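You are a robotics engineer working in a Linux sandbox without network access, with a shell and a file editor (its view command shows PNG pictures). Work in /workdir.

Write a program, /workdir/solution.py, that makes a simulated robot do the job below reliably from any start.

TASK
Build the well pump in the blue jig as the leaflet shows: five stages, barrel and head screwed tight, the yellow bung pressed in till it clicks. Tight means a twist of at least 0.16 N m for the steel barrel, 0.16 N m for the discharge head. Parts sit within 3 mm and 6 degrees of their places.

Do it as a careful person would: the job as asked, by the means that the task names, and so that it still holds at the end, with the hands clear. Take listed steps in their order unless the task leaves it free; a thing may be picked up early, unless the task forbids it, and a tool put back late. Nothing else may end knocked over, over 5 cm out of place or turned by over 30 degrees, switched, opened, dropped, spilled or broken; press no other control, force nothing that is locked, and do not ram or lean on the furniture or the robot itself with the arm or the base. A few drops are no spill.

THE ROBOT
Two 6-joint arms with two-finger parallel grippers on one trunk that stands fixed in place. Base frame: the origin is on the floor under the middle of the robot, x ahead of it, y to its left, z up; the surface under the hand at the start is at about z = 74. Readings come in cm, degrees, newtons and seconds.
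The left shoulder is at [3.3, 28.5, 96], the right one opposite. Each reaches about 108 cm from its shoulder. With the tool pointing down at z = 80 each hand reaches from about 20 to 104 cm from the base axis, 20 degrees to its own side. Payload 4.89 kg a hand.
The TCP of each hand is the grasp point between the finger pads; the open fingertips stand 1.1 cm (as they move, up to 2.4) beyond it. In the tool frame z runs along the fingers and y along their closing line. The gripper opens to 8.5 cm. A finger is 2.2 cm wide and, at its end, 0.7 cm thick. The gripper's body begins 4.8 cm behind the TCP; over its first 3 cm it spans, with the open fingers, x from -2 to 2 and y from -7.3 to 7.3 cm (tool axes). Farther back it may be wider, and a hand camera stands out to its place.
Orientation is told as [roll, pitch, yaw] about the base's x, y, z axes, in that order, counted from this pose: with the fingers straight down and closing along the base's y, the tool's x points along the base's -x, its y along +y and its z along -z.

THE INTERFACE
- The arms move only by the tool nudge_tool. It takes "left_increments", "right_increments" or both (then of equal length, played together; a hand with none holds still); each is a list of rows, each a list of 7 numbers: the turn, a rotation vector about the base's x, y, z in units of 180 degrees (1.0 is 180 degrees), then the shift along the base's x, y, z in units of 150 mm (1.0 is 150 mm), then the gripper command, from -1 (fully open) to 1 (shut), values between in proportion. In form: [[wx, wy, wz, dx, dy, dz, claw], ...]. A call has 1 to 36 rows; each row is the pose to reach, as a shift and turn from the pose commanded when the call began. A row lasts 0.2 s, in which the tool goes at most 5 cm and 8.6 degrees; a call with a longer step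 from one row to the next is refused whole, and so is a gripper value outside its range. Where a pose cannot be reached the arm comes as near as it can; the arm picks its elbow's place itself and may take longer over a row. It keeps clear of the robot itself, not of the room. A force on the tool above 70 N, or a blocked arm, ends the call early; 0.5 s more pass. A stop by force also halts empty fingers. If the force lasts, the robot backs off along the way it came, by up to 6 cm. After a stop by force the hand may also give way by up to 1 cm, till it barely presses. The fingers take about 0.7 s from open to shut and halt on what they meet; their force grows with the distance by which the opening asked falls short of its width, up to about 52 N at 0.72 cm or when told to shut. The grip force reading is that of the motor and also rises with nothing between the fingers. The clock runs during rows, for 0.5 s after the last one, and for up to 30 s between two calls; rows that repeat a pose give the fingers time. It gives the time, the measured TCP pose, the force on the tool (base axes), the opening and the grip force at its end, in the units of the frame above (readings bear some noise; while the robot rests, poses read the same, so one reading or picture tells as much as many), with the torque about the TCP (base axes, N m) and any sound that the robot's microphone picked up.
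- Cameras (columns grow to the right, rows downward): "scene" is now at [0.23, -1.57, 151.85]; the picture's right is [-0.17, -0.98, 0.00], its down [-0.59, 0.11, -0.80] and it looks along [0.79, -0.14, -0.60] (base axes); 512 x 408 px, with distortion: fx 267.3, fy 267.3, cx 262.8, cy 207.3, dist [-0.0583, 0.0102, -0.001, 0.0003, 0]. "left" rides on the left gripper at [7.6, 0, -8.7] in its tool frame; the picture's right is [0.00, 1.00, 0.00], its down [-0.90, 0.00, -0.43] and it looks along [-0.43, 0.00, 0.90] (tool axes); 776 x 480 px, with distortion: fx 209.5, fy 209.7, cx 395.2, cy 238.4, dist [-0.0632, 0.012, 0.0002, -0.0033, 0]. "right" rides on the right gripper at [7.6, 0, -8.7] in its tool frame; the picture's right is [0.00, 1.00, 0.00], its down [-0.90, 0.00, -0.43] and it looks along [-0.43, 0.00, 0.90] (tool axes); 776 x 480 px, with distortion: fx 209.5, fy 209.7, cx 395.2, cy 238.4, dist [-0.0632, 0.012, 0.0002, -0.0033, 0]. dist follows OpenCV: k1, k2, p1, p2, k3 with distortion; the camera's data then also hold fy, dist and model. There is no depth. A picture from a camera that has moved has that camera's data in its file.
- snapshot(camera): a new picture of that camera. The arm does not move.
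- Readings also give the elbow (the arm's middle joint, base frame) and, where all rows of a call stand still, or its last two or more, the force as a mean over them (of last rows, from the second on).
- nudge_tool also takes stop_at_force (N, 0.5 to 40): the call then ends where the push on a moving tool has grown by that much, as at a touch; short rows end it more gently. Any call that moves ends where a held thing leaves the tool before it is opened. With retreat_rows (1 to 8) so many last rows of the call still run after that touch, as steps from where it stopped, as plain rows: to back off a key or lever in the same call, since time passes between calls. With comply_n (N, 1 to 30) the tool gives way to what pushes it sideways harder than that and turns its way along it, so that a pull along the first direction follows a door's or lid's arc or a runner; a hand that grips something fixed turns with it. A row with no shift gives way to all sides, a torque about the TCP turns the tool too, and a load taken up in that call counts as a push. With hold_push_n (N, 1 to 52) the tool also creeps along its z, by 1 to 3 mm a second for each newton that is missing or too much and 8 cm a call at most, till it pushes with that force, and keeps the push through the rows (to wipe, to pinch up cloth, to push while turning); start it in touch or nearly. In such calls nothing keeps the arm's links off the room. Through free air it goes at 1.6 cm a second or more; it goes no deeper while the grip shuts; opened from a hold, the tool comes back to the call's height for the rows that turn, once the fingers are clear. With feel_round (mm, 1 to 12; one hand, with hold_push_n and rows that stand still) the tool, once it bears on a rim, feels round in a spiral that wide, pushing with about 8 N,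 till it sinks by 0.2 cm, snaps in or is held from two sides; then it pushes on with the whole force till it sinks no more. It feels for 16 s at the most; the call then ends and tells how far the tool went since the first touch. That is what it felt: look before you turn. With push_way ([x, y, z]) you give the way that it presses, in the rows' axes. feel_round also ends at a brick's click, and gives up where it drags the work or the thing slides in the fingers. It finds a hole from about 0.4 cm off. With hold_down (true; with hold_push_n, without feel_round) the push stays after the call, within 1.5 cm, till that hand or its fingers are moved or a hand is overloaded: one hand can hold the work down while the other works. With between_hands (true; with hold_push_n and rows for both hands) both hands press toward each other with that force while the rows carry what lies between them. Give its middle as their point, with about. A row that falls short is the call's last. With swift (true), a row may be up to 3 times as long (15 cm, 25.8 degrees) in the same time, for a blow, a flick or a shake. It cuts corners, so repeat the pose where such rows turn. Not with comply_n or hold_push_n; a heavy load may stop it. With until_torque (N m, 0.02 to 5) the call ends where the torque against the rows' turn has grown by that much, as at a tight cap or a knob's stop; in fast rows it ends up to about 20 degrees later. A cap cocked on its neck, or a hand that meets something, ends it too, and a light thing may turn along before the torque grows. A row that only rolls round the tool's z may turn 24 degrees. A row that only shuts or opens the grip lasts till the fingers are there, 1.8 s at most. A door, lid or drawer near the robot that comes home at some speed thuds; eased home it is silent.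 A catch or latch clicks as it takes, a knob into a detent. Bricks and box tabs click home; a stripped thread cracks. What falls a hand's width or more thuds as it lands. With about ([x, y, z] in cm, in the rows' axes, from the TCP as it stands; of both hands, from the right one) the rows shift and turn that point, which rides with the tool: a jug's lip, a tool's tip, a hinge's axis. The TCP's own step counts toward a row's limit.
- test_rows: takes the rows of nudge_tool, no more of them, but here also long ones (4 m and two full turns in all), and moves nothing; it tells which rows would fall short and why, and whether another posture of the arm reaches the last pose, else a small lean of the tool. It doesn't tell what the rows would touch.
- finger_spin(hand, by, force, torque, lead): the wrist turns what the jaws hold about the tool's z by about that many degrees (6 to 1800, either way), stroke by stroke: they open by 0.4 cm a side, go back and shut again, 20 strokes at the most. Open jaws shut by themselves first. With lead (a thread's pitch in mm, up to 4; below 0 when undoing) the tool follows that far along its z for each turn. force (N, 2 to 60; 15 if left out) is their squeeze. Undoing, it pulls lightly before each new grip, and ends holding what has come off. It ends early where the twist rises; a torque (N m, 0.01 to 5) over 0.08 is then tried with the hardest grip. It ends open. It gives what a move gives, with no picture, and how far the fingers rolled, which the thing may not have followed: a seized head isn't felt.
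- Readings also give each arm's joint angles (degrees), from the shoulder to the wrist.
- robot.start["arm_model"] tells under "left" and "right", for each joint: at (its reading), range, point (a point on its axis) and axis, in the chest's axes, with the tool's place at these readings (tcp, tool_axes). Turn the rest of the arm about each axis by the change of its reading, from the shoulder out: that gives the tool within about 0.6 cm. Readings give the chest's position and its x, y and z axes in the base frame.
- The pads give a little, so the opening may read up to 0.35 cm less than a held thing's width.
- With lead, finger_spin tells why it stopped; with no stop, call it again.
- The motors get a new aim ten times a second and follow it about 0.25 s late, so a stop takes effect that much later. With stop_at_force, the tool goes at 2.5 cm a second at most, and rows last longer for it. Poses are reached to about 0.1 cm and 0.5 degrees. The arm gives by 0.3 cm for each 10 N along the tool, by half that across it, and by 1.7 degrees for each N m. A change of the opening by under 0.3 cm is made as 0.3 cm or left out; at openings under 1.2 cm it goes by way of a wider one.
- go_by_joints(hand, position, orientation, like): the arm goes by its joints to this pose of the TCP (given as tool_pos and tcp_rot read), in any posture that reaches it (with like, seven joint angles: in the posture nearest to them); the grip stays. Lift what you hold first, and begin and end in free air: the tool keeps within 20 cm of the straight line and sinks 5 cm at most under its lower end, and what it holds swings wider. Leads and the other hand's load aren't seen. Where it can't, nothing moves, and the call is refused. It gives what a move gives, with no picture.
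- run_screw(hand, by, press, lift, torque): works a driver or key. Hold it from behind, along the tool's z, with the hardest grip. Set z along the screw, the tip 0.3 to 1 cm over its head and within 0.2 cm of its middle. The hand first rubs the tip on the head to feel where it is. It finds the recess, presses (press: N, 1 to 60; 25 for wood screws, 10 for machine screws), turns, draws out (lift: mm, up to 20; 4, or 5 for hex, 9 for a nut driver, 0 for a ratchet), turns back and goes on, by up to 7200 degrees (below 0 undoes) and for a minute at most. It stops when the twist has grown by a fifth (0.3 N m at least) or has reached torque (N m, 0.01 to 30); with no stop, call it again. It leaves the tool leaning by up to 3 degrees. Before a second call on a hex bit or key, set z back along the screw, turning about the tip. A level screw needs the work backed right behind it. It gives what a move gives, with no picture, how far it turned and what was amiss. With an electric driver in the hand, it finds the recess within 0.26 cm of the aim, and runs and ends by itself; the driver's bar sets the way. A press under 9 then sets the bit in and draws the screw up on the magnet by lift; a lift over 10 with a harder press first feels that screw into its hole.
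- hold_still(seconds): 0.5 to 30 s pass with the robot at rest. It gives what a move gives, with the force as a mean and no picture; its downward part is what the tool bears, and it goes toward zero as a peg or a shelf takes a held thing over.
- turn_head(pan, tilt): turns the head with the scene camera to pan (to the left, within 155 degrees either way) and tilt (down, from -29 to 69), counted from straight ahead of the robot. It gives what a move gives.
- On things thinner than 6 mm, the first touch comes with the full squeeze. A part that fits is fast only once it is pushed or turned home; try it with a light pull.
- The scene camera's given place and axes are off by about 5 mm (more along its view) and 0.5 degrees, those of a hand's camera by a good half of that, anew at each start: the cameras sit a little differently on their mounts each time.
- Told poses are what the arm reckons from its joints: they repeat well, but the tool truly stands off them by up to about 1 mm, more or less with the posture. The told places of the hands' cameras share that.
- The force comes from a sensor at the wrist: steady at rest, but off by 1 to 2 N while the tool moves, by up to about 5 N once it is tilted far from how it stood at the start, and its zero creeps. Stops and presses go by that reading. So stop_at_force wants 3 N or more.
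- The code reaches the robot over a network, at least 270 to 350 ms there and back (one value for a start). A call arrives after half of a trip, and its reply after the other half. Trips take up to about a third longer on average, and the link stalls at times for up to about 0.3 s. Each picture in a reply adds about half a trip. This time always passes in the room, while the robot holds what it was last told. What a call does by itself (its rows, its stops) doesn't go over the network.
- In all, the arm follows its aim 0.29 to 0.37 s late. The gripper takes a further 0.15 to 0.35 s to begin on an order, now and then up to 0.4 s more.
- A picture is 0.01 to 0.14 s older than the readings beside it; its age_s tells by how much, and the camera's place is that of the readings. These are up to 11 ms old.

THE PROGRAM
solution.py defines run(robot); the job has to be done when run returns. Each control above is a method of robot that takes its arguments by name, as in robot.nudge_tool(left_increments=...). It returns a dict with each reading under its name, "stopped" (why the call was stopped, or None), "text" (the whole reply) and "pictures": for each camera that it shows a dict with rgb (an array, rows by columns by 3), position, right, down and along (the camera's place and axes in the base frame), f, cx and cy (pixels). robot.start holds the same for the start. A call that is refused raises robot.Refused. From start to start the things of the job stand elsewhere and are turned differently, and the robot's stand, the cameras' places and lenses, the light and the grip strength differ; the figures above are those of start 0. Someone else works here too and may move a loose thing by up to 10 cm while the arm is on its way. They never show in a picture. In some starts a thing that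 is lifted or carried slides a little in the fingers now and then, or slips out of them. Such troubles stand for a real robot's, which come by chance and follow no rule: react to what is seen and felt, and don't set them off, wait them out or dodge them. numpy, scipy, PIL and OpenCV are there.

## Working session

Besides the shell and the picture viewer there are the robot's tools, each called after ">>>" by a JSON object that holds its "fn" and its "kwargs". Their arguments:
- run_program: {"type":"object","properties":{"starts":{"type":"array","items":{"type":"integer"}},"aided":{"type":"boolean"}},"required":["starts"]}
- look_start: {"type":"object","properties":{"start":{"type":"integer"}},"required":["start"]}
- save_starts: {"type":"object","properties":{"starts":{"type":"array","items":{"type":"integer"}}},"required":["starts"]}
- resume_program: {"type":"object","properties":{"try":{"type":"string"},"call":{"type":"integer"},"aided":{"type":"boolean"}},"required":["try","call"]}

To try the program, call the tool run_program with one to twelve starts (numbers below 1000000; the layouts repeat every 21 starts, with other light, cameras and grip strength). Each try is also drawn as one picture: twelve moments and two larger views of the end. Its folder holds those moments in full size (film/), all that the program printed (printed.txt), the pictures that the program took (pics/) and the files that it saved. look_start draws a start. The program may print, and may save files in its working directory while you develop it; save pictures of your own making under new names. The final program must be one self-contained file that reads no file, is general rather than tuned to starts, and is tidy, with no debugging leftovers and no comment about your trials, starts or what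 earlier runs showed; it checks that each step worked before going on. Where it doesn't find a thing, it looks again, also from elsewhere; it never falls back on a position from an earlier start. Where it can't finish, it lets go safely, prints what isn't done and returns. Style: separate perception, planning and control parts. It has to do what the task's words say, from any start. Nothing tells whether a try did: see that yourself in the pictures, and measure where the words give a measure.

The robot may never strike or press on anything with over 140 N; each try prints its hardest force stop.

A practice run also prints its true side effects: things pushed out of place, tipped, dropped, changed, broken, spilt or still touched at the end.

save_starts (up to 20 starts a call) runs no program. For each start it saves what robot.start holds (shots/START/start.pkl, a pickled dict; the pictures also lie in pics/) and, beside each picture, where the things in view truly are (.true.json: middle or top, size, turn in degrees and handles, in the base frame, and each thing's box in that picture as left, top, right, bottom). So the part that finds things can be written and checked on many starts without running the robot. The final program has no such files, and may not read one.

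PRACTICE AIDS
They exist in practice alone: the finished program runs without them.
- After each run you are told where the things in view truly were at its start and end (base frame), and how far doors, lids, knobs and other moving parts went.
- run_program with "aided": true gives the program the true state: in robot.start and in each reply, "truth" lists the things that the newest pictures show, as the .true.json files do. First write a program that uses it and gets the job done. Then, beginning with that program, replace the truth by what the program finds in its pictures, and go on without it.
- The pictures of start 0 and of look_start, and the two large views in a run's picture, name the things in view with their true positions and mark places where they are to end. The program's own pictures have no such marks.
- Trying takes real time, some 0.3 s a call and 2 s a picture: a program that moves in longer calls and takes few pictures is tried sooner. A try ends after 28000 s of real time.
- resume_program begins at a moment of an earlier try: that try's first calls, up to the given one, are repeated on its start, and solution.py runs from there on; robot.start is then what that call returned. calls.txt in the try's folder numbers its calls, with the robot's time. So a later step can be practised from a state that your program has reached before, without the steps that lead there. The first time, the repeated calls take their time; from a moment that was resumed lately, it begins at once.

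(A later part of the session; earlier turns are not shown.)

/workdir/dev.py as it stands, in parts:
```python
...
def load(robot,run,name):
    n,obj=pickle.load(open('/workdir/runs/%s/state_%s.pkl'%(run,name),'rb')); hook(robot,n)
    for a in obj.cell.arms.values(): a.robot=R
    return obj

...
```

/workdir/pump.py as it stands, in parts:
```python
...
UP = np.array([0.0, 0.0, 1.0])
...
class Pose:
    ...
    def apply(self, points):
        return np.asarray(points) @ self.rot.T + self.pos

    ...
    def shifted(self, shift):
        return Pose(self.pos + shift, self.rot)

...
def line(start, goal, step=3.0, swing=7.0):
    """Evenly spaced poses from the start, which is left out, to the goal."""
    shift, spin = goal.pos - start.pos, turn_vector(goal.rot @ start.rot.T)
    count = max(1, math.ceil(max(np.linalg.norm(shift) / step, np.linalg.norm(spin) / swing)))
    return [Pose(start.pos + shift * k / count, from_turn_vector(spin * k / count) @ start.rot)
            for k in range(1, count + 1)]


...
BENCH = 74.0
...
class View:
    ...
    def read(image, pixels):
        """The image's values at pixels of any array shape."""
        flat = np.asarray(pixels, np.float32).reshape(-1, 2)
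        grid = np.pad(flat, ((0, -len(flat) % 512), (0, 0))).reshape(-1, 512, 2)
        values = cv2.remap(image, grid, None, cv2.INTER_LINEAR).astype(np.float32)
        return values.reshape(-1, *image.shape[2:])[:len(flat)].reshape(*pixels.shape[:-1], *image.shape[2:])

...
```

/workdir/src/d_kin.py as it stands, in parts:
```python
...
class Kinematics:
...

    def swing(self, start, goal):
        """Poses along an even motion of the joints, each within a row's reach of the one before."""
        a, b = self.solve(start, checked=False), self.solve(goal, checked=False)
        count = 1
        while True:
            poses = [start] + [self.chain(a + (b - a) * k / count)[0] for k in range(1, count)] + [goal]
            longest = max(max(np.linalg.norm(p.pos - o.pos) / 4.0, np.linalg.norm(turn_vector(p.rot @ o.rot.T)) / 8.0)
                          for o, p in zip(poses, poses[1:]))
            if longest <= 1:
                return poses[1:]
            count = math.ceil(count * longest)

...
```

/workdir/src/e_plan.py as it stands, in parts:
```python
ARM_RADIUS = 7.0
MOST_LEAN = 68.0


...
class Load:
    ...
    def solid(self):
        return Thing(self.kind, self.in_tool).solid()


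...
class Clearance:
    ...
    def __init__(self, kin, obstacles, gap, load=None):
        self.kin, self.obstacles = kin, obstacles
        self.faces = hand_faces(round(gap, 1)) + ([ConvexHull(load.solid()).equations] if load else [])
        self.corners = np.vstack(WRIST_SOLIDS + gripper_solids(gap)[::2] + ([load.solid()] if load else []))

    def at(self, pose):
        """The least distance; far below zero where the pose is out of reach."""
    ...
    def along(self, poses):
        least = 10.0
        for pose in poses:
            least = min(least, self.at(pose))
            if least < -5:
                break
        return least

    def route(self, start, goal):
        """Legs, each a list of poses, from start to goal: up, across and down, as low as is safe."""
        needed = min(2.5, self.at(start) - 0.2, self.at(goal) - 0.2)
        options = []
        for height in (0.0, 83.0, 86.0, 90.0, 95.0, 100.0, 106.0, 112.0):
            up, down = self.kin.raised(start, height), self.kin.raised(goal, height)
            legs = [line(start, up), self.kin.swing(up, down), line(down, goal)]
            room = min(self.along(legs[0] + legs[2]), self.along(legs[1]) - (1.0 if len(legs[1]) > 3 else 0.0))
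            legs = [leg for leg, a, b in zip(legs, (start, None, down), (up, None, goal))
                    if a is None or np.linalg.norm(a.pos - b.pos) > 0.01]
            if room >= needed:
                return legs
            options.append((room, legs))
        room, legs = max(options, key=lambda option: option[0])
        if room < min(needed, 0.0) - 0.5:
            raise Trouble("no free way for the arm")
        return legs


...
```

```bash
cd /workdir; cat src/g_cell*; cat dev.py
```

```text
class Workcell:
    """Both arms at the bench: looking round, going about and taking things up."""
    PARK = (52.0, 50.0, 104.0)
    SURVEY = (((72, 44, 97), 180, 0), ((72, 16, 97), 180, 0), ((84, 16, 97), 180, -18), ((86, 44, 97), 180, -18),
              ((78, 44, 99), 100, 10), ((94, 46, 97), 20, 38), ((93, 14, 97), 35, 38))
    JIG_VIEWS = (((-4, 0, 98), 35, 30), ((-1, 0, 88), 55, 45), ((-1, 0, 84), 35, 35), ((-1, 0, 84), 85, 35),
                 ((-4, 3, 97), 85, 30), ((-9, 8, 92), 120, 15), ((-9, 4, 88), 180, -15))

    def __init__(self, robot):
        self.arms = {hand: Arm(robot, hand) for hand in ("left", "right")}
        self.kins = {hand: arm.kin for hand, arm in self.arms.items()}
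        self.jig_seen = {}
        self.scene = None

    @staticmethod
    def mirrored(arm, place, inward, lean, origin=np.zeros(3)):
        """A pose that is given for the left arm, on this arm's side."""
        return Pose(origin + np.array(place, float) * [1, -arm.kin.inward, 1], leaning(arm.kin.inward * inward, lean))

    def look_round(self):
        """Finds the jig, calibrates both cameras on it and takes stock of the bench."""
        views = {hand: [] for hand in self.arms}
        for arm in self.arms.values():
            self.swing(arm, self.mirrored(arm, self.PARK, 180, 0))
        for hand, arm in self.arms.items():
            for spot in self.SURVEY:
                self.swing(arm, arm.kin.raised(self.mirrored(arm, *spot), 0.0))
                if spot[2] != 10:
                    views[hand].append(arm.look())
            jig = self.find_jig(sum(views.values(), []))
            close = []
            for spot in self.JIG_VIEWS:
                self.swing(arm, arm.kin.raised(self.mirrored(arm, *spot, jig.pos * [1, 1, 0]), 0.0))
                close.append(arm.look())
            arm.mount, self.jig_seen[hand] = calibrate(close, jig)
            for view in views[hand]:
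                view.set_mount(arm.mount)
            self.swing(arm, arm.kin.raised(arm.aim, 100.0))
            self.swing(arm, self.mirrored(arm, self.PARK, 180, 0))
        self.scene = Scene(sum(views.values(), []), self.jig_seen["left"])

    @staticmethod
    def find_jig(views):
        found = BenchMap(views, Scene.LOW, Scene.HIGH).candidates(JIG)
        if not found:
            raise Trouble("the jig was not found")
        return found[0].pose

    @staticmethod
    def swing(arm, goal):
        arm.follow(arm.kin.swing(arm.aim, goal))

    def travel(self, arm, goal):
        """Goes to the goal by a way that is clear of all that is known, with the other arm parked."""
        for other in self.arms.values():
            if other is not arm:
                self.park(other)
        self.go(arm, goal)

    def go(self, arm, goal):
        for leg in Clearance(arm.kin, self.scene.obstacles(), arm.gap, arm.load).route(arm.aim, goal):
            arm.follow(leg)

    def park(self, arm):
        goal = self.mirrored(arm, (55.0, 48.0, 98.0), 50, 35)
        if np.linalg.norm(arm.aim.pos - goal.pos) > 8.0:
            self.go(arm, goal)

    def look_at(self, arm, place):
        """Rises clear of all that may lie there, and takes views of a place from three sides."""
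        top = max(self.scene.pump_top() + 4.0, BENCH + 17.0, place[2] + 2.0)
        self.travel(arm, arm.kin.raised(arm.aim, top))
        views = []
        for swing in (20.0, 55.0, 90.0):
            azimuth = arm.kin.outward(place) + arm.kin.inward * swing
            pose = arm.kin.raised(Pose(place * LEVEL + UP * top - heading(azimuth) * 7.0, leaning(azimuth, 30.0)), 0.0)
            if Clearance(arm.kin, self.scene.obstacles(), arm.gap).at(pose) > 1.5:
                self.go(arm, pose)
                views.append(arm.look())
        return views or [arm.look()]

    def search_bench(self, kind):
        """Looks over the whole bench for a missing thing, and then closely at whatever is strange."""
        views, scene = [], self.scene
        for arm in self.arms.values():
            arm.open_on_the_way(arm.FULL_GAP)
            for spot in self.SURVEY:
                self.travel(arm, arm.kin.raised(self.mirrored(arm, *spot), scene.pump_top() + 7))
                views.append(arm.look())
        bench = BenchMap(views, Scene.LOW, Scene.HIGH)
        scene.take_stock(bench)
        for place in scene.strange_places(kind, bench):
            if not scene.choice_of(kind):
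                scene.search(kind, self.look_at(self.arms["left" if place[1] > 0 else "right"], place), place)
        if not scene.choice_of(kind):
            raise Trouble(f"the {kind.name} was not found")

    def sight(self, arm, thing):
        """Looks at a thing on the bench. Returns the view, or None if the thing is no longer there."""
        view = arm.look()
        self.scene.update(view, thing)
        return view if thing in self.scene.things else None

    def inspect(self, arm, grasp):
        """Measures the thing and its turn from close by. Returns whether it is still there."""
        thing, views = grasp.thing, []
        if thing.tumbled or (self.scene.is_in_pump(thing) and not thing.kind.flats):
            return True
        for pose in viewing_poses(arm.kin, self.scene, grasp):
            self.travel(arm, pose)
            views.append(self.sight(arm, thing))
            if views[-1] is None:
                return False
        thing.pose = keyed(thing.kind, views, thing.pose)
        return True

    def take(self, kind, choose):
        """Takes up a thing of this kind by the grasp that choose(kinematics, things) gives. Returns the arm."""
        for _ in range(6):
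            if not self.scene.choice_of(kind):
                self.search_bench(kind)
            grasp = choose(self.kins, self.scene.choice_of(kind))
            if grasp is None:
                return None
            arm, thing = self.arms[grasp.hand], grasp.thing
            arm.open_on_the_way(grasp.load.opening)
            if self.inspect(arm, grasp):
                grasp = choose({arm.hand: arm.kin}, [thing])
                if grasp and self.grip(arm, grasp):
                    return arm
            if thing.tumbled:
                self.scene.things.remove(thing)
                self.scene.search(kind, self.look_at(arm, thing.middle), thing.middle)
        raise Trouble(f"the {kind.name} could not be taken up")

    def grip(self, arm, grasp):
        """Comes down on a thing, shuts the fingers and lifts it, unless it is in the pump. Returns whether it is held."""
        scene, thing, kind = self.scene, grasp.thing, grasp.thing.kind
        self.travel(arm, grasp.tool.shifted(UP * grasp.approach(scene)))
        if self.sight(arm, thing) is None:
            return False
        above = grasp.tool.shifted(UP * grasp.approach(scene))
        arm.move(above)
        down = not arm.feel(grasp.tool, 0.4, 6.0) or arm.aim.pos[2] < grasp.tool.pos[2] + 0.35
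        if not (down and self.shut(arm, grasp)):
            arm.set_gap(grasp.load.opening)
            arm.move(above)
            return False
        arm.rest()
        in_tool = arm.measured.inverse() @ thing.pose if thing.standing else grasp.load.in_tool
        scene.things.remove(thing)
        self.count_as_held(arm, Load(kind, in_tool, arm.gap if thing.tumbled else kind.grip_width))
        if not scene.is_in_pump(thing):
            on_pump = thing.tumbled and scene.off_axis(thing.middle) < kind.radius + 3.0
            rise = max(4.0 if kind is SHAFT else 2.5, on_pump * scene.pump_top() + 1.0 - thing.solid()[:, 2].min())
            arm.move(arm.aim.shifted(UP * rise), 0.7)
            if thing.standing:
                self.check_hold(arm, with_key=kind is not HOUSING)
        return True

    def shut(self, arm, grasp):
        """Shuts the fingers. Returns whether the opening shows that they hold the thing as planned."""
        thing, kind = grasp.thing, grasp.thing.kind
        if kind is SHAFT and thing.standing:
            return self.shut_on_flats(arm, grasp)
        arm.set_gap(0.0)
        if thing.tumbled:
            return arm.gap > 0.6 * kind.grip_width
        return -0.5 < arm.gap - kind.grip_width < 0.25

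    @staticmethod
    def shut_on_flats(arm, grasp):
        """Shuts the fingers on the shaft from one side after another, till the opening shows them on its flats."""
        straight, shaft = arm.aim, grasp.thing
        for twist in (0.0, 20.0, -20.0, 10.0):
            if twist:
                arm.set_gap(grasp.load.opening)
                arm.move(straight.turned(turn(UP, twist), shaft.pose.pos))
            arm.set_gap(0.0)
            if -0.2 < arm.gap - SHAFT.grip_width < 0.03:
                shaft.pose = upright(shaft.pose.pos, azimuth_of(arm.aim.axis))
                return True
        return False

    @staticmethod
    def check_hold(arm, with_key=False):
        """Looks at how the load sits in the fingers. Returns the view, in which the load hides what is behind it."""
        view, kind = arm.look(), arm.load.kind
        pose = measure_held(kind, view, arm.part)
        if pose is not None:
            arm.load.in_tool = view.tool.inverse() @ (keyed(kind, [view], pose) if with_key else pose)
        return view.past([Thing(kind, arm.part).solid()])

    def count_as_held(self, arm, load):
        arm.load = load
        self.scene.held.append(load.kind)

    def count_as_released(self, arm):
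        """Returns the load that the hand had."""
        load, arm.load = arm.load, None
        self.scene.held.remove(load.kind)
        return load

    def let_go(self, arm):
        arm.set_gap(self.count_as_released(arm).opening)

    def put_down(self, arm):
        """Puts the load on a free spot of the bench: on its foot if the hold allows it, else on its side or its head."""
        kind, scene = arm.load.kind, self.scene
        poses = (place_to_put(arm.kin, scene, arm.load, arm.part.pos, tip) for tip in (0.0, 90.0, 180.0))
        pose = next(filter(None, poses), None)
        if pose is None:
            raise Trouble(f"no room to put the {kind.name} down")
        goal = arm.load.tool_for(pose)
        self.travel(arm, goal.shifted(UP * 3.0))
        arm.move(goal.shifted(UP * 1.2))
        arm.feel(goal.shifted(-UP * 1.5), 0.15, 5.0)
        thing = Thing(kind, pose.shifted((arm.part.pos - pose.pos) * LEVEL))
        self.let_go(arm)
        arm.move(arm.aim.shifted(-arm.aim.axis * 6.0), 1.0)
        if thing.standing or kind is BARREL:
            scene.things.append(thing)
        else:
            scene.search(kind, self.look_at(arm, thing.middle), thing.middle)

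    def bring_out(self, kind):
        """Takes a thing that does not stand, or stands where it is awkward, and puts it down in the open."""
        arm = self.take(kind, lambda kins, things: grasp_for_righting(kins, self.scene, things))
        if arm is None:
            raise Trouble(f"no way to take the {kind.name}")
        self.put_down(arm)

    def fetch(self, step, key):
        """Takes up the step's part such that it can go into the pump. Returns the arm that holds it."""
        def choose(kins, things):
            return grasp_for_fitting(kins, self.scene, [thing for thing in things if thing.standing], step, key)

        for _ in range(6):
            arm = self.take(step.kind, choose)
            if arm:
                return arm
            self.bring_out(step.kind)
        raise Trouble(f"no way to take the {step.kind.name}")
"""development hooks: logs, saved views, resumable state"""
import sys,pickle,time,inspect,os,traceback
sys.path.insert(0,'/workdir')
import pump,kinds_pickle
from pump import *
np.set_printoptions(precision=2,suppress=True,linewidth=200)
LOG=open('log.txt','w')
def log(*a): print(*a,file=LOG,flush=True)
class Counted:
    def __init__(s,robot,n=0): s.r=robot; s.n=n; s.start=robot.start; s.Refused=robot.Refused; s.truth=None; s.last=None
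    def __getattr__(s,k):
        f=getattr(s.r,k)
        def g(**kw):
            s.n+=1; r=f(**kw); s.last=r
            if r.get('truth'): s.truth=r['truth']
            known=('time','left_','right_','chest','head pan')
            extra=[l for l in r['text'].split('\n') if l.strip() and not l.startswith(known) and 'joints allow a turn' not in l and 'changed by as much' not in l and k!='snapshot' and len(l)<400]
            if extra: log('   #',s.n,' | '.join(extra)[:420])
            return r
        return g
R=None
def where():
    return '/'.join(f.function for f in inspect.stack(0)[2:6][::-1] if f.function not in ('run','follow','<module>','<listcomp>','_run_code','_run_module_as_main'))
def hook(robot,n=0):
    global R; R=Counted(robot,n)
    play,look=Arm.play,Arm.look
    def play2(a,poses,**o):
        r='EXC'; w=where()
        try: r=play(a,poses,**o); return r
        finally:
            m=a.measured; part=(m@a.load.in_tool).pos if a.load else m.pos
            log('%d t%.0f %s %s n%d'%(R.n,a.reply['time'],a.hand[0],w,len(poses)),'part' if a.load else 'tcp',part,'az %.0f'%azimuth_of(m.axis),'off',m.pos-poses[-1].pos,'F',a.force.round(1),'T',a.torque,'gap',a.gap,a.reply[a.hand+'_grasp_force'],('STOP '+r[11:18]) if r else '')
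    def look2(a):
        v=look(a); d=dict(vars(v)); d['rgb']=cv2.imencode('.png',v.rgb.astype(np.uint8))[1]; d.pop('clear'); d.update(tag=where(),hand=a.hand,load=a.load,truth=R.truth,n=R.n,step=getattr(R,'__dict__').get('step'))
        pickle.dump(d,open('v%04d.pkl'%R.n,'wb')); log(R.n,'LOOK',a.hand[0],d['tag'],'F',a.force.round(1),'T',a.torque,'gap',a.gap); return v
    Arm.play,Arm.look=play2,look2
    return R
def save(obj,name):
    arms=obj.cell.arms.values(); keep=[a.reply for a in arms]
    for a in arms: a.robot=None; a.reply={k:v for k,v in a.reply.items() if k!='pictures'}
    pickle.dump((R.n,obj),open('state_%s.pkl'%name,'wb')); log('STATE',name,R.n)
    for a,k in zip(arms,keep): a.robot=R; a.reply=k
def truth(word,near=None):
    ts=[t for t in R.truth or [] if word in t['name']]
    if near is not None: ts=sorted(ts,key=lambda t:np.linalg.norm(np.array(t['centre'])-near))[:1]
    return [(t['centre'],t['yaw'],t['tilt'],t['foot_top_z'][0]) for t in ts]
def load(robot,run,name):
    n,obj=pickle.load(open('/workdir/runs/%s/state_%s.pkl'%(run,name),'rb')); hook(robot,n)
    for a in obj.cell.arms.values(): a.robot=R
    return obj

def watch(b):
    """logs results and saves states while a Builder works"""
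    B=Builder; do,rel,trace,low,work,put,search=B.do,B.release,B.trace,B.lower,B.work_in,Workcell.put_down,Scene.search
    def do2(s,step):
        i=len(s.scene.pump); R.step=i; save(s,'b%d'%i); t=time.time()
        do(s,step); log('DONE',i,'real %.0f s'%(time.time()-t))
    def rel2(s,arm,step):
        pose=arm.part; ok=rel(s,arm,step)
        log('RESULT',R.step,step.kind.name,arm.hand,'part',pose.pos,ok,truth(step.kind.name[-4:],pose.pos+UP*step.kind.height/2))
        if not ok: print('unseen',R.step,R.n)
        return ok
    def trace2(s,arm,step,place,home):
        save(s,'trace%d_%d'%(R.step,R.n)); before=list(s.scene.things); r=trace(s,arm,step,place,home)
        new=[t for t in s.scene.things if t not in before]
        log('TRACE',R.step,R.n,r,[(t.kind.name,t.middle,round(t.pose.tilt),round(azimuth_of(t.pose.axis)),round(t.score,2),t.tumbled) for t in new],truth(step.kind.name[-4:],new[0].middle if new else place)); return r
    def search2(s,kind,views,place):
        pickle.dump((s,kind,place,R.n,len(views),R.truth),open('search_%d.pkl'%R.n,'wb')); before=list(s.things); t0=time.process_time(); search(s,kind,views,place)
        new=[t for t in s.things if t not in before]
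        log('SEARCH',R.n,kind.name,'%.0fs'%(time.process_time()-t0),[(t.kind.name,t.middle,round(t.pose.tilt),round(azimuth_of(t.pose.axis)),round(t.score,2),t.tumbled) for t in new],truth(kind.name[-4:],new[0].middle if new else place))
    def low2(s,arm,step):
        l=low(s,arm,step); log('LEFT',R.step,'%.2f'%l); return l
    def work2(s,arm,step):
        l0=arm.part.pos[2]-step.entered; save(s,'blocked%d_%d'%(R.step,R.n)); l=work(s,arm,step); print('work',R.step,'%.2f>%.2f'%(l0,l)); return l
    def put2(s,arm):
        k=arm.load.kind; lean=arm.load.lean; put(s,arm); log('PUT',k.name,'lean %.0f'%lean,[(t.middle,round(t.pose.tilt)) for t in s.scene.things[-1:]])
    held=pump.measure_held
    def held2(kind,view,pose):
        p=held(kind,view,pose)
        if p is None: log('HELD none')
        elif abs((p.pos-pose.pos)@pose.axis)>0.02: log('HELD slid',kind.name,p.pos-pose.pos,round(p.tilt,1),truth(kind.name[-4:],pose.pos))
        return p
    pump.measure_held=held2
    B.do,B.release,B.trace,B.lower,B.work_in,Workcell.put_down,Scene.search=do2,rel2,trace2,low2,work2,put2,search2
def start_number():
    import re; m=re.search(r'start(\d+)',os.getcwd()); return int(m.group(1)) if m else None
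def let_slip(a,poses,share,play=None):
    """opens the fingers part of the way through a move, to practise the recovery"""
    play=play or Arm.play; k=int(len(poses)*share); load,a.load=a.load,None
    if k: play(a,poses[:k])
    a.open_on_the_way(load.width+0.7); play(a,(poses[k:]+[poses[-1]]*3)[:3]); a.claw=1.0; play(a,[a.aim]); a.load=load
    log('INJECTED',load.kind.name,a.part.pos,'tilt %.0f'%a.part.tilt); raise Dropped(a)
def go(b,first=None,last=20):
    watch(b)
    try:
        if first is None: b.cell.look_round()
        elif first: first()
        for step in STEPS[len(b.scene.pump):last]: b.do(step)
        print('BUILT')
    except (Trouble,R.Refused) as e:
        log(traceback.format_exc()); print('STOPPED',R.n,b.scene and len(b.scene.pump),e); save(b,'stopped')
    except Exception as e:
        log(traceback.format_exc()); print('ERROR',R.n,traceback.format_exc()[-400:]); save(b,'stopped'); return
    b.finish()
```

```bash
cd /workdir; cat src/h_build*
```

```text
class Screwing:
    """Turns a part that rests on its thread, stroke by stroke. Angles count from the first grip, anticlockwise."""
    TIGHT = 0.5
    FULL_TURN = 360.0 * THREAD_LENGTH / THREAD_LEAD

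    def __init__(self, arm, scene):
        self.arm, self.kind, self.axis = arm, arm.load.kind, arm.part.pos
        self.gap = self.kind.grip_width + 1.3
        self.grip = arm.measured.shifted(-UP * 0.25)
        self.low, self.high = turning_range(arm.kin, scene, self.grip, self.axis, self.gap)
        self.turned = 0.0

    @property
    def angle(self):
        return turn_vector(self.arm.aim.rot @ self.grip.rot.T)[2]

    def arc(self, goal, step):
        start = self.angle
        angles = np.linspace(start, goal, max(1, math.ceil(abs(goal - start) / step)) + 1)[1:]
        return [self.grip.turned(turn(UP, angle), self.axis) for angle in angles]

    def turn_to(self, goal, step, **options):
        """Returns whether the thread ended the turn early."""
        start = self.angle
        stopped = self.arm.play(self.arc(goal, step), **options)
        self.turned += start - self.angle
        return bool(stopped)

    def take_back(self):
        """Grips the part anew, as far back as the arm reaches and the part's flats allow."""
        room = self.high + 1.5 - self.angle
        back = room - room % self.kind.flats if self.kind.flats else room
        if back > 5.0:
            self.arm.change_grip(self.gap, self.arc(self.angle + back, 8.0))
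        if abs(self.arm.gap - self.kind.grip_width) > 0.4:
            raise Trouble(f"the fingers lost the {self.kind.name} while screwing it")

    def tighten(self):
        """Goes on by small steps while the thread resists. Returns the twist that it reached."""
        slack, twist = self.arm.twist(self.axis), 0.0
        for count in range(30):
            if twist > self.TIGHT or self.angle < self.low - 2.0 or (count > 4 and twist < 0.1):
                break
            self.turn_to(self.angle - 0.7, 0.7)
            twist = self.arm.twist(self.axis) - slack
        return twist

    def run(self):
        """Screws the part home. Returns the twist at the end, in N m, or zero if it never came tight."""
        self.arm.move(self.grip, 0.15)
        for _ in range(70):
            span = self.high - self.low
            if span < (self.kind.flats or 20.0) or self.turned > self.FULL_TURN + 720:
                break
            goal = self.low + (span % self.kind.flats / 2 if self.kind.flats else 0.0)
            ending = self.turned + self.angle - goal > self.FULL_TURN - 40
            step, torque = (1.5, 0.25) if ending else (7.5 if self.turned else 3.0, 0.35)
            if goal < self.angle - 1.0 and self.turn_to(goal, step, until_torque=torque):
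                twist = self.tighten()
                if twist > self.TIGHT:
                    return twist
            self.take_back()
        return 0.0


class Builder:
    """Goes through the leaflet's steps."""
    BESIDE = 10.0

    def __init__(self, robot):
        self.cell = Workcell(robot)
        self.hexagon = 0.0

    @property
    def scene(self):
        return self.cell.scene

    def key_for(self, step):
        return self.hexagon if step.kind is IMPELLER else self.scene.jig.pose.yaw

    def on_axis(self, arm, height, yaw=0.0):
        """The upright pose on the jig's axis, as this arm reckons it."""
        return upright(self.cell.jig_seen[arm.hand].pos * LEVEL + UP * height, yaw)

    def find_guide(self, arm, step, views):
        """Where the part stands by which this step's is aimed; if it is not seen, it is looked at from a bit higher."""
        known = self.on_axis(arm, max(thing.pose.pos[2] for thing in self.scene.pump if thing.kind is step.guide))
        guide = measure(step.guide, views, known, [0.4, 0.4, 0.15, 0, 0, 0], 0.6)
        if guide is None:
            arm.move(arm.aim.shifted(UP * 2.0 - heading(azimuth_of(arm.aim.axis)) * 3.0))
            guide = measure(step.guide, [self.cell.check_hold(arm)], known, [0.4, 0.4, 0.4, 0, 0, 0], 0.9)
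        return guide or known

    def line_up(self, arm, step):
        """Carries the load low to the pump's side, raises it and sets it over the pump."""
        cell, kind = self.cell, step.kind
        yaws = fitting_yaws(arm.kin, self.scene, arm.load, step, self.key_for(step))
        if not yaws:
            raise Trouble(f"no way to bring the {kind.name} into the pump")
        top, yaw = self.scene.pump_top(), yaws[0][1]
        guide, back = self.on_axis(arm, top + 1.0, yaw), -heading(yaw + arm.load.way)
        beside = arm.load.tool_for(guide.shifted(back * self.BESIDE))
        cell.travel(arm, staging_pose(arm.kin, self.scene, arm.load, beside))
        cell.travel(arm, beside)
        views = [cell.check_hold(arm, with_key=kind in (IMPELLER, HEAD))]
        if step.guide is not JIG:
            arm.move(arm.load.tool_for(guide.shifted(back * (kind.radius + min(step.guide.radius, 2.8) + 0.3))))
            guide = self.find_guide(arm, step, views + [cell.check_hold(arm)])
        for _ in range(3):
            arm.move(arm.load.tool_for(upright(guide.pos * LEVEL + UP * (top + 0.5), yaw)), 1.0)
            view = cell.check_hold(arm)
            if step.guide is SHAFT:
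                guide = measure(SHAFT, [view], guide, [0.2, 0.2, 0, 0, 0, 0], 0.15) or guide
            if np.linalg.norm((arm.part.pos - guide.pos)[:2]) < 0.05:
                break

    def lower(self, arm, step):
        """Brings the load down the pump's axis and pushes it in. Returns how far it stays short."""
        slant = np.zeros(3)
        if step.kind in (IMPELLER, BARREL):
            slant = (arm.part.pos - self.cell.jig_seen[arm.hand].pos) * LEVEL / (SHAFT.height - 2.0)
        for height, pace in ((self.scene.pump_top() - 1.2, 0.12), (step.entered + 1.1, 0.3), (step.entered - 0.5, 0.12)):
            depth = arm.part.pos[2] - max(height, step.entered - 0.5)
            if depth > 0.2 and arm.feel(arm.aim.shifted(-(UP + slant) * depth), pace):
                break
        return self.push(arm, step, slant)

    @staticmethod
    def push(arm, step, slant=0.0):
        """Pushes the load down with the step's force. Returns how far it stays short."""
        left = max(arm.part.pos[2] - step.entered, 0.0)
        shift = (UP + slant * left / (left + 3.0)) * (left + 0.3 + 0.065 * step.push)
        arm.feel(arm.aim.shifted(-shift), 0.3 if left > 1.0 else 0.12, step.push)
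        return arm.part.pos[2] - step.entered

    def work_in(self, arm, step):
        """Feels round, and turns a keyed part to and fro, till it sinks. Returns how far it stays short."""
        arm.play([arm.aim] * 3, hold_push_n=max(step.push, 10.0), push_way=[0, 0, -1], feel_round=3)
        arm.rest()
        left = self.push(arm, step)
        for angle in (4.0, -8.0, 12.0, -16.0) if step.key else ():
            if left < 0.5:
                break
            raised = arm.aim.shifted(UP * 0.15)
            arm.follow([raised] + line(raised, raised.turned(turn(UP, angle), arm.part.pos), swing=2.0))
            left = self.push(arm, step)
        return left

    @staticmethod
    def press(arm, slack, is_home):
        """Presses harder and harder, up to 56 N over the slack reading, till the load is home. Returns whether it is."""
        for _ in range(25):
            if is_home() or arm.force[2] - slack > 56.0:
                break
            arm.move(arm.aim.shifted(-UP * 0.45), 0.15)
        arm.move(arm.aim.shifted(UP * (arm.measured.pos[2] - arm.aim.pos[2])), 0.5)
        return is_home()

    def screw(self, arm):
        """Screws the load down. Returns whether it came tight."""
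        screwing = Screwing(arm, self.scene)
        load = self.cell.count_as_released(arm)
        twist = screwing.run()
        self.cell.count_as_held(arm, load)
        if twist:
            print(f"The {load.kind.name} is tightened with {twist:.2f} N m after {screwing.turned / 360:.2f} turns.")
        return twist > 0

    def withdraw(self, arm, slack):
        """Draws the load gently up out of the pump, unless the pump hangs on to it."""
        start = arm.measured
        arm.move(start.shifted(UP * 0.6), 0.15)
        clear = arm.aim.shifted(UP * max(self.scene.pump_top() + 1.0 - arm.part.pos[2], 0.1))
        if arm.force[2] < slack - 9.0 or arm.feel(clear, 0.3, 7.0):
            arm.move(start, 0.3)
            raise Trouble(f"the {arm.load.kind.name} is stuck in the pump")

    def fit(self, arm, step):
        """Puts the load into the pump. Returns whether it went in; if not, it is put back on the bench."""
        kind = step.kind
        if self.scene.off_axis(arm.part.pos) > 1.2:
            self.line_up(arm, step)
        slack, clicks = arm.force[2], arm.clicks
        left = self.lower(arm, step)
        if left > 0.2:
            left = self.work_in(arm, step)
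        if left > 0.3 and step.seat + left < step.tight_below:
            self.press(arm, slack, lambda: arm.part.pos[2] < step.entered + 0.15)
        elif left > 0.45:
            self.withdraw(arm, slack)
            self.cell.put_down(arm)
            return False
        if kind is BUNG and not self.press(arm, slack, lambda: arm.clicks > clicks):
            raise Trouble("the yellow bung did not click")
        if step.catch == THREAD_LENGTH and (left < -0.3 or not self.screw(arm)):
            print(f"The {kind.name} does not meet its thread.")
            self.withdraw(arm, slack)
            arm.load = arm.load.flipped() if kind in REVERSIBLE else arm.load
            self.cell.put_down(arm)
            return False
        if kind in (SHAFT, IMPELLER):
            self.hexagon = arm.part.yaw
        return True

    def release(self, arm, step):
        """Lets go, draws back and looks at the part from above and from the side. Returns whether it is seen to sit."""
        kind, back = step.kind, -heading(azimuth_of(arm.aim.axis))
        seat = upright(arm.part.pos * LEVEL + UP * (POCKET_FLOOR + step.seat))
        self.cell.let_go(arm)
        arm.move(arm.aim.shifted(UP * (1.0 if kind is SHAFT else kind.height - kind.grip[1] + 0.9)), 1.0)
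        views = [arm.look()]
        arm.move(arm.aim.shifted(back * 8.0), 1.5)
        views.append(arm.look())
        return sits_at(measure(kind, views, seat, [0.3, 0.3, 0.6, 4, 4, 0], 0.5), seat)

    def trace(self, arm, step, place, was_home):
        """Looks round a place for the step's part and notes where it is. Returns whether it is out of its place."""
        kind, scene = step.kind, self.scene
        missing, seat = scene.missing(kind), self.on_axis(arm, step.entered, self.key_for(step))
        views = self.cell.look_at(arm, place)
        pose = measure_on_axis(kind, views, seat, scene.pump_top()) if scene.off_axis(place) < 4.0 else None
        if pose is None:
            scene.search(kind, views, place)
        elif not (was_home and sits_at(pose, seat)):
            height = pose.pos[2] if pose.pos[2] > step.entered + 0.4 else step.entered
            scene.things.append(Thing(kind, upright(pose.pos * LEVEL + UP * height, seat.yaw)))
        return scene.missing(kind) < missing

    def do(self, step):
        """Fits the step's part. One that falls, or is seen out of its place, is traced and fitted again."""
        doubted = False
        for _ in range(8):
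            try:
                arm = self.cell.fetch(step, self.key_for(step))
                if not self.fit(arm, step):
                    continue
                top = arm.part.apply(UP * step.kind.height)
                if self.release(arm, step) or step.catch or doubted or not self.trace(arm, step, top, True):
                    self.scene.pump.append(Thing(step.kind, self.on_axis(arm, POCKET_FLOOR + step.seat)))
                    return
                doubted = True
                print(f"The {step.kind.name} is not in its place.")
            except Dropped as drop:
                print(f"Looking for a part: {drop}.")
                top = drop.arm.part.apply(UP * step.kind.height)
                self.cell.let_go(drop.arm)
                self.trace(drop.arm, step, top, False)
        raise Trouble(f"the {step.kind.name} did not go into the pump")

    def build(self):
        self.cell.look_round()
        for step in STEPS:
            self.do(step)

    def finish(self):
        """Puts down what is still held and takes both hands away from the work."""
        cell, scene = self.cell, self.scene
        for arm in cell.arms.values() if scene else ():
            try:
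                if arm.load and (scene.off_axis(arm.part.pos) > 1.2 or arm.part.pos[2] > scene.pump_top()):
                    cell.put_down(arm)
                elif arm.claw > 0.99:
                    arm.load = None
                    arm.set_gap(arm.gap + 1.5)
                    arm.move(arm.aim.shifted(-arm.aim.axis * 7.0), 1.0)
                cell.park(arm)
            except (Trouble, arm.robot.Refused) as trouble:
                print(f"The {arm.hand} hand stays where it is: {trouble}.")


def run(robot):
    builder = Builder(robot)
    try:
        builder.build()
        print("The pump is built.")
    except (Trouble, robot.Refused) as trouble:
        done = len(builder.scene.pump) if builder.scene else 0
        print(f"Stopped: {trouble}. Not fitted: {', '.join(step.kind.name for step in STEPS[done:])}.")
    builder.finish()
```

```bash
cd /workdir; cp -r src tmp/src_v3; python3 - <<'P'
import re
p='src/d_kin.py'; s=open(p).read()
s=s.replace('''    def swing(self, start, goal):
        """Poses along an even motion of the joints, each within a row's reach of the one before."""''','''    def swing(self, start, goal, step=4.0):
        """Poses along an even motion of the joints, each within a step of the one before."""''')
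s=s.replace("np.linalg.norm(p.pos - o.pos) / 4.0,","np.linalg.norm(p.pos - o.pos) / step,")
open(p,'w').write(s)
p='src/e_plan.py'; s=open(p).read()
s=s.replace('''ARM_RADIUS = 7.0
''','''ARM_RADIUS = 7.0
CARRYING_HEIGHT = 3.0
''')
s=s.replace('''        self.kin, self.obstacles = kin, obstacles
''','''        self.kin, self.obstacles, self.load = kin, obstacles, load
''')
s=s.replace('''    def route(self, start, goal):
        """Legs, each a list of poses, from start to goal: up, across and down, as low as is safe."""
        needed =''','''    def low_route(self, start, goal):
        """Poses that keep the load close over the bench and over what stands on it; None if they are out of reach."""
        poses, rims = [start] + self.kin.swing(start, goal, 2.0), self.load.solid()
        index, heights = np.arange(len(poses)), [start.pos[2]]
        needed = np.minimum(2.0, np.minimum(self.at(start) + 0.4 * index, self.at(goal) + 0.4 * index[::-1]) - 0.4)
        for pose, room in zip(poses[1:-1], needed[1:]):
            rises = BENCH + CARRYING_HEIGHT - pose.apply(rims)[:, 2].min() + np.arange(0.0, 30.0, 0.75)
            heights.append(pose.pos[2] + next((r for r in rises if self.at(pose.shifted(UP * r)) > room), rises[-1]))
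        ramps = np.array(heights + [goal.pos[2]]) - 1.5 * np.maximum(np.abs(index - index[:, None]) - 1, 0)
        corners = [start, *(pose.shifted(UP * (z - pose.pos[2])) for pose, z in zip(poses, ramps.max(1))), goal]
        rows = [row for a, b in zip(corners, corners[1:]) for row in line(a, b, 2.6, 8.1)]
        return rows if self.along(rows) > needed.min() - 0.2 else None

    def route(self, start, goal):
        """Legs, each a list of poses, from start to goal: up, across and down, as low as is safe."""
        low = self.load and np.linalg.norm((goal.pos - start.pos)[:2]) > 1.0 and self.low_route(start, goal)
        if low:
            return [low]
        needed =''')
open(p,'w').write(s)
P
./build.sh; cat tmp/mock.py; cat tmp/t40.py; cat tmp/views.py tmp/crop2.py; cat kinds_pickle.py; ls runs runs/020_start44 | head -80
```

```text
import sys,pickle,os; sys.path.insert(0,'/workdir/tmp'); os.chdir('/tmp')
from views import *
import dev
class Mock:
    class Refused(Exception): pass
    def __init__(s,b,view):
        s.b=b; s.pose={h:a.aim for h,a in b.cell.arms.items()}; s.r=dict(b.cell.arms['right'].reply); s.start=s.r; s.view=view; s.tot=0; s.rows=0; s.calls=0; s.width=4.5; s.limit=1e9
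        s.r.update({k:v for k,v in b.cell.arms['left'].reply.items() if k.startswith('left')})
    def nudge_tool(s,**kw):
        s.calls+=1; s.r=dict(s.r); s.r['stopped']=None; s.r['text']=''
        for h in ('left','right'):
            rows=kw.get(h+'_increments')
            if not rows: continue
            p0=s.pose[h]; prev=np.zeros(7); assert len(rows)<=36
            for r in rows:
                r=np.array(r); s.rows+=1
                assert np.linalg.norm(r[3:6]-prev[3:6])*15<=5 and np.linalg.norm(turn_vector(from_turn_vector(r[:3]*180)@from_turn_vector(prev[:3]*180).T))<=8.6,(r,prev)
                if r[6]>.99: s.tot-=(r[2]-prev[2])*180
                prev=r; s.pose[h]=Pose(p0.pos+r[3:6]*15,from_turn_vector(r[:3]*180)@p0.rot)
                if 'until_torque' in kw and s.tot>s.limit: s.r['stopped']='torque'; s.limit=s.tot; break
            s.r[h+'_finger_gap']=max((1-r[6])*4.25,s.width); s.r[h+'_torque']=[0,0,max(0,s.tot-s.limit)*.1]
            p=s.pose[h]; s.r[h+'_tool_pos']=p.pos; s.r[h+'_tcp_rot']=Rotation.from_matrix(p.rot@TOOL_DOWN.T).as_euler('xyz',degrees=True)
        return s.r
    def hold_still(s,seconds): return s.r
    def snapshot(s,camera):
        v=s.view; return {'text':'','pictures':{camera:dict(rgb=v.rgb,f=v.focal[0],fy=v.focal[1],cx=v.centre[0],cy=v.centre[1],dist=v.dist)}}
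def mocked(run,name,n):
    _,b=pickle.load(open('/workdir/runs/%s/state_%s.pkl'%(run,name),'rb')); m=Mock(b,V(run,n)); R=dev.hook(m); R.step=0
    for a in b.cell.arms.values(): a.robot=R
    return b,m
if __name__=='__main__':
    b,m=mocked('018_start0','head_down',1129); arm=b.cell.arms['right']; dev.watch(b); m.limit=1072
    b.line_up=lambda arm,step: arm.part.shifted(UP*2)
    b.lower=lambda *a: 0.0
    print(b.fit(arm,STEPS[18]),m.calls,m.rows,m.tot)
    b.finish()
    b,m=mocked('018_start0','head_down',1129); arm=b.cell.arms['right']
    print(b.work_in(arm,STEPS[3]))
    try: b.click_in(arm)
    except Trouble as e: print(e)
    print(b.after_drop(STEPS[16])); b.finish()
    b,m=mocked('018_start0','bung_over',1129); m.width=2; b.finish()
import sys,time; sys.path.insert(0,'/workdir/tmp')
from views import *
n,b=pickle.load(open('/workdir/runs/019_start24/state_b0.pkl','rb')); sc=b.scene; kins=b.cell.kins
def show(g):
    if g is None: return None
    return '%s lean %.0f worldlean %.0f under %d cost %.1f low %.2f'%(g.hand,g.load.lean,180-g.tool.tilt,g.tool.rot[2,0]<0,g.cost,g.lowest-74)
bar=sc.choice_of(BARREL)[0]; bar.either_way=True
t=time.time(); g=grasp_for_righting(kins,sc,[bar]); print('barrel',show(g),time.time()-t)
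sc.things.remove(bar)
p=place_to_put(kins[g.hand],sc,g.load,bar.middle,0); print(p.pos,p.tilt)
up=Thing(BARREL,p); sc.things.append(up); g=grasp_for_fitting(kins,sc,[up],STEPS[17],0); print(show(g)); sc.things.remove(up)
l=g.load.flipped(); print(l.lean,[ (None if q is None else (q.pos,round(q.tilt),round(180-l.tool_for(q).tilt))) for q in [place_to_put(kins[g.hand],sc,l,sc.jig.pose.pos,tip) for tip in (0,90,180)]])
q=place_to_put(kins[g.hand],sc,l,sc.jig.pose.pos,90); print(q.rot)
ly=Thing(BARREL,q); sc.things.append(ly); print(show(grasp_for_righting(kins,sc,[ly]))); sc.things.remove(ly)
spot=sc.free_spots(np.array([80,15,74.]))[0]; print(spot)
for kind in (HOUSING,BAND,SHAFT,IMPELLER,DIFFUSER,BUSH,SEAT,POPPET,SPRING,BARREL,HEAD,BUNG):
    for tilt in (0,15,90,160,180):
        th=Thing(kind,kind.resting(turn(UP,70)@turn([0,1,0],tilt),spot),1,kind in REVERSIBLE,True); sc.things.append(th); t=time.time()
        g=grasp_for_righting(kins,sc,[th]); sc.things.remove(th)
        print(kind.name[-8:],tilt,show(g),'%.1fs'%(time.time()-t))
import sys,pickle,glob; sys.path.insert(0,'/workdir'); sys.path.insert(0,'/workdir/tmp')
from crop2 import *
import kinds_pickle
np.set_printoptions(precision=3,suppress=True,linewidth=200)
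def lv(f):
    d=pickle.load(open(f,'rb')); v=View.__new__(View); v.__dict__.update(d); v.rgb=cv2.imdecode(d["rgb"],1); v.clear=v._clear_of_gripper(); return v
def V(run,n): return lv(glob.glob('/workdir/runs/%s*/v%04d.pkl'%(run,n))[0])
def allv(run,tag=''):
    for f in sorted(glob.glob('/workdir/runs/%s*/v*.pkl'%run)):
        if tag in pickle.load(open(f,'rb'))['tag']: v=lv(f); v.file=f; yield v
import sys; sys.path.insert(0,'/workdir')
from pump import *
def zoom(v,P,half,n=300):
    """pinhole crop of a View aimed at P; returns BGR image and a projector"""
    p=v.camera.pos; P=np.asarray(P,float); a=unit(P-p); D=np.linalg.norm(P-p)
    r=v.camera.rot[:,0]; r=unit(r-a*(r@a)); d=np.cross(a,r)
    u,w=np.meshgrid(np.linspace(half,-half,n),np.linspace(half,-half,n))
    im=cv2.remap(v.rgb,*[v.project(P+u[...,None]*r+w[...,None]*d)[...,i].astype(np.float32) for i in (0,1)],cv2.INTER_CUBIC)
    def pr(Q):
        q=Q-p; s=D/(q@a); return np.stack([half-(q@r)*s,half-(q@d)*s],-1)*(n-1)/(2*half)
    return np.clip(im,0,255).astype(np.uint8)[:,:,::-1].copy(),pr
def dots(im,pr,Q,c=(255,0,255)):
    for q in pr(Q): cv2.circle(im,(int(round(q[0]*16)),int(round(q[1]*16))),12,c,-1,cv2.LINE_AA,4)
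def sheet(ims,cols,f='/workdir/tmp/a.png'):
    ims=list(ims); ims+= [ims[0]*0]*(-len(ims)%cols)
    cv2.imwrite(f,np.vstack([np.hstack(ims[i:i+cols]) for i in range(0,len(ims),cols)]))
import copyreg,pump
def by_name(n): return [k for k in vars(pump).values() if isinstance(k,pump.Kind) and k.name==n][0]
copyreg.pickle(pump.Kind,lambda k:(by_name,(k.name,)))
runs:
002_start1
003_start0
004_start0
005_start0
006_start0
007_start0
007_start1
007_start7
008_start2
008_start21
008_start28
008_start3
008_start4
008_start5
008_start6
008_start8
008_start9
009_start0
009_start1
010_start0
010_start1
011_start0
012_start0
013_start0
013_start2
013_start5
014_start0
014_start2
014_start3
014_start9
015_start0
016_start0
017_start0
018_start0
019_start1
019_start21
019_start22
019_start23
019_start24
019_start26
019_start30
019_start4
019_start5
019_start6
019_start7
019_start8
020_start42
020_start43
020_start44
020_start45
020_start46
020_start47
020_start48
020_start49
020_start50
020_start51

runs/020_start44:
calls.txt
film
film.png
log.txt
pics
printed.txt
search_1023.pkl
search_1052.pkl
search_1078.pkl
search_1102.pkl
search_1126.pkl
search_1152.pkl
search_189.pkl
search_236.pkl
search_255.pkl
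search_281.pkl
search_325.pkl
search_355.pkl
search_391.pkl
search_423.pkl
search_470.pkl
```

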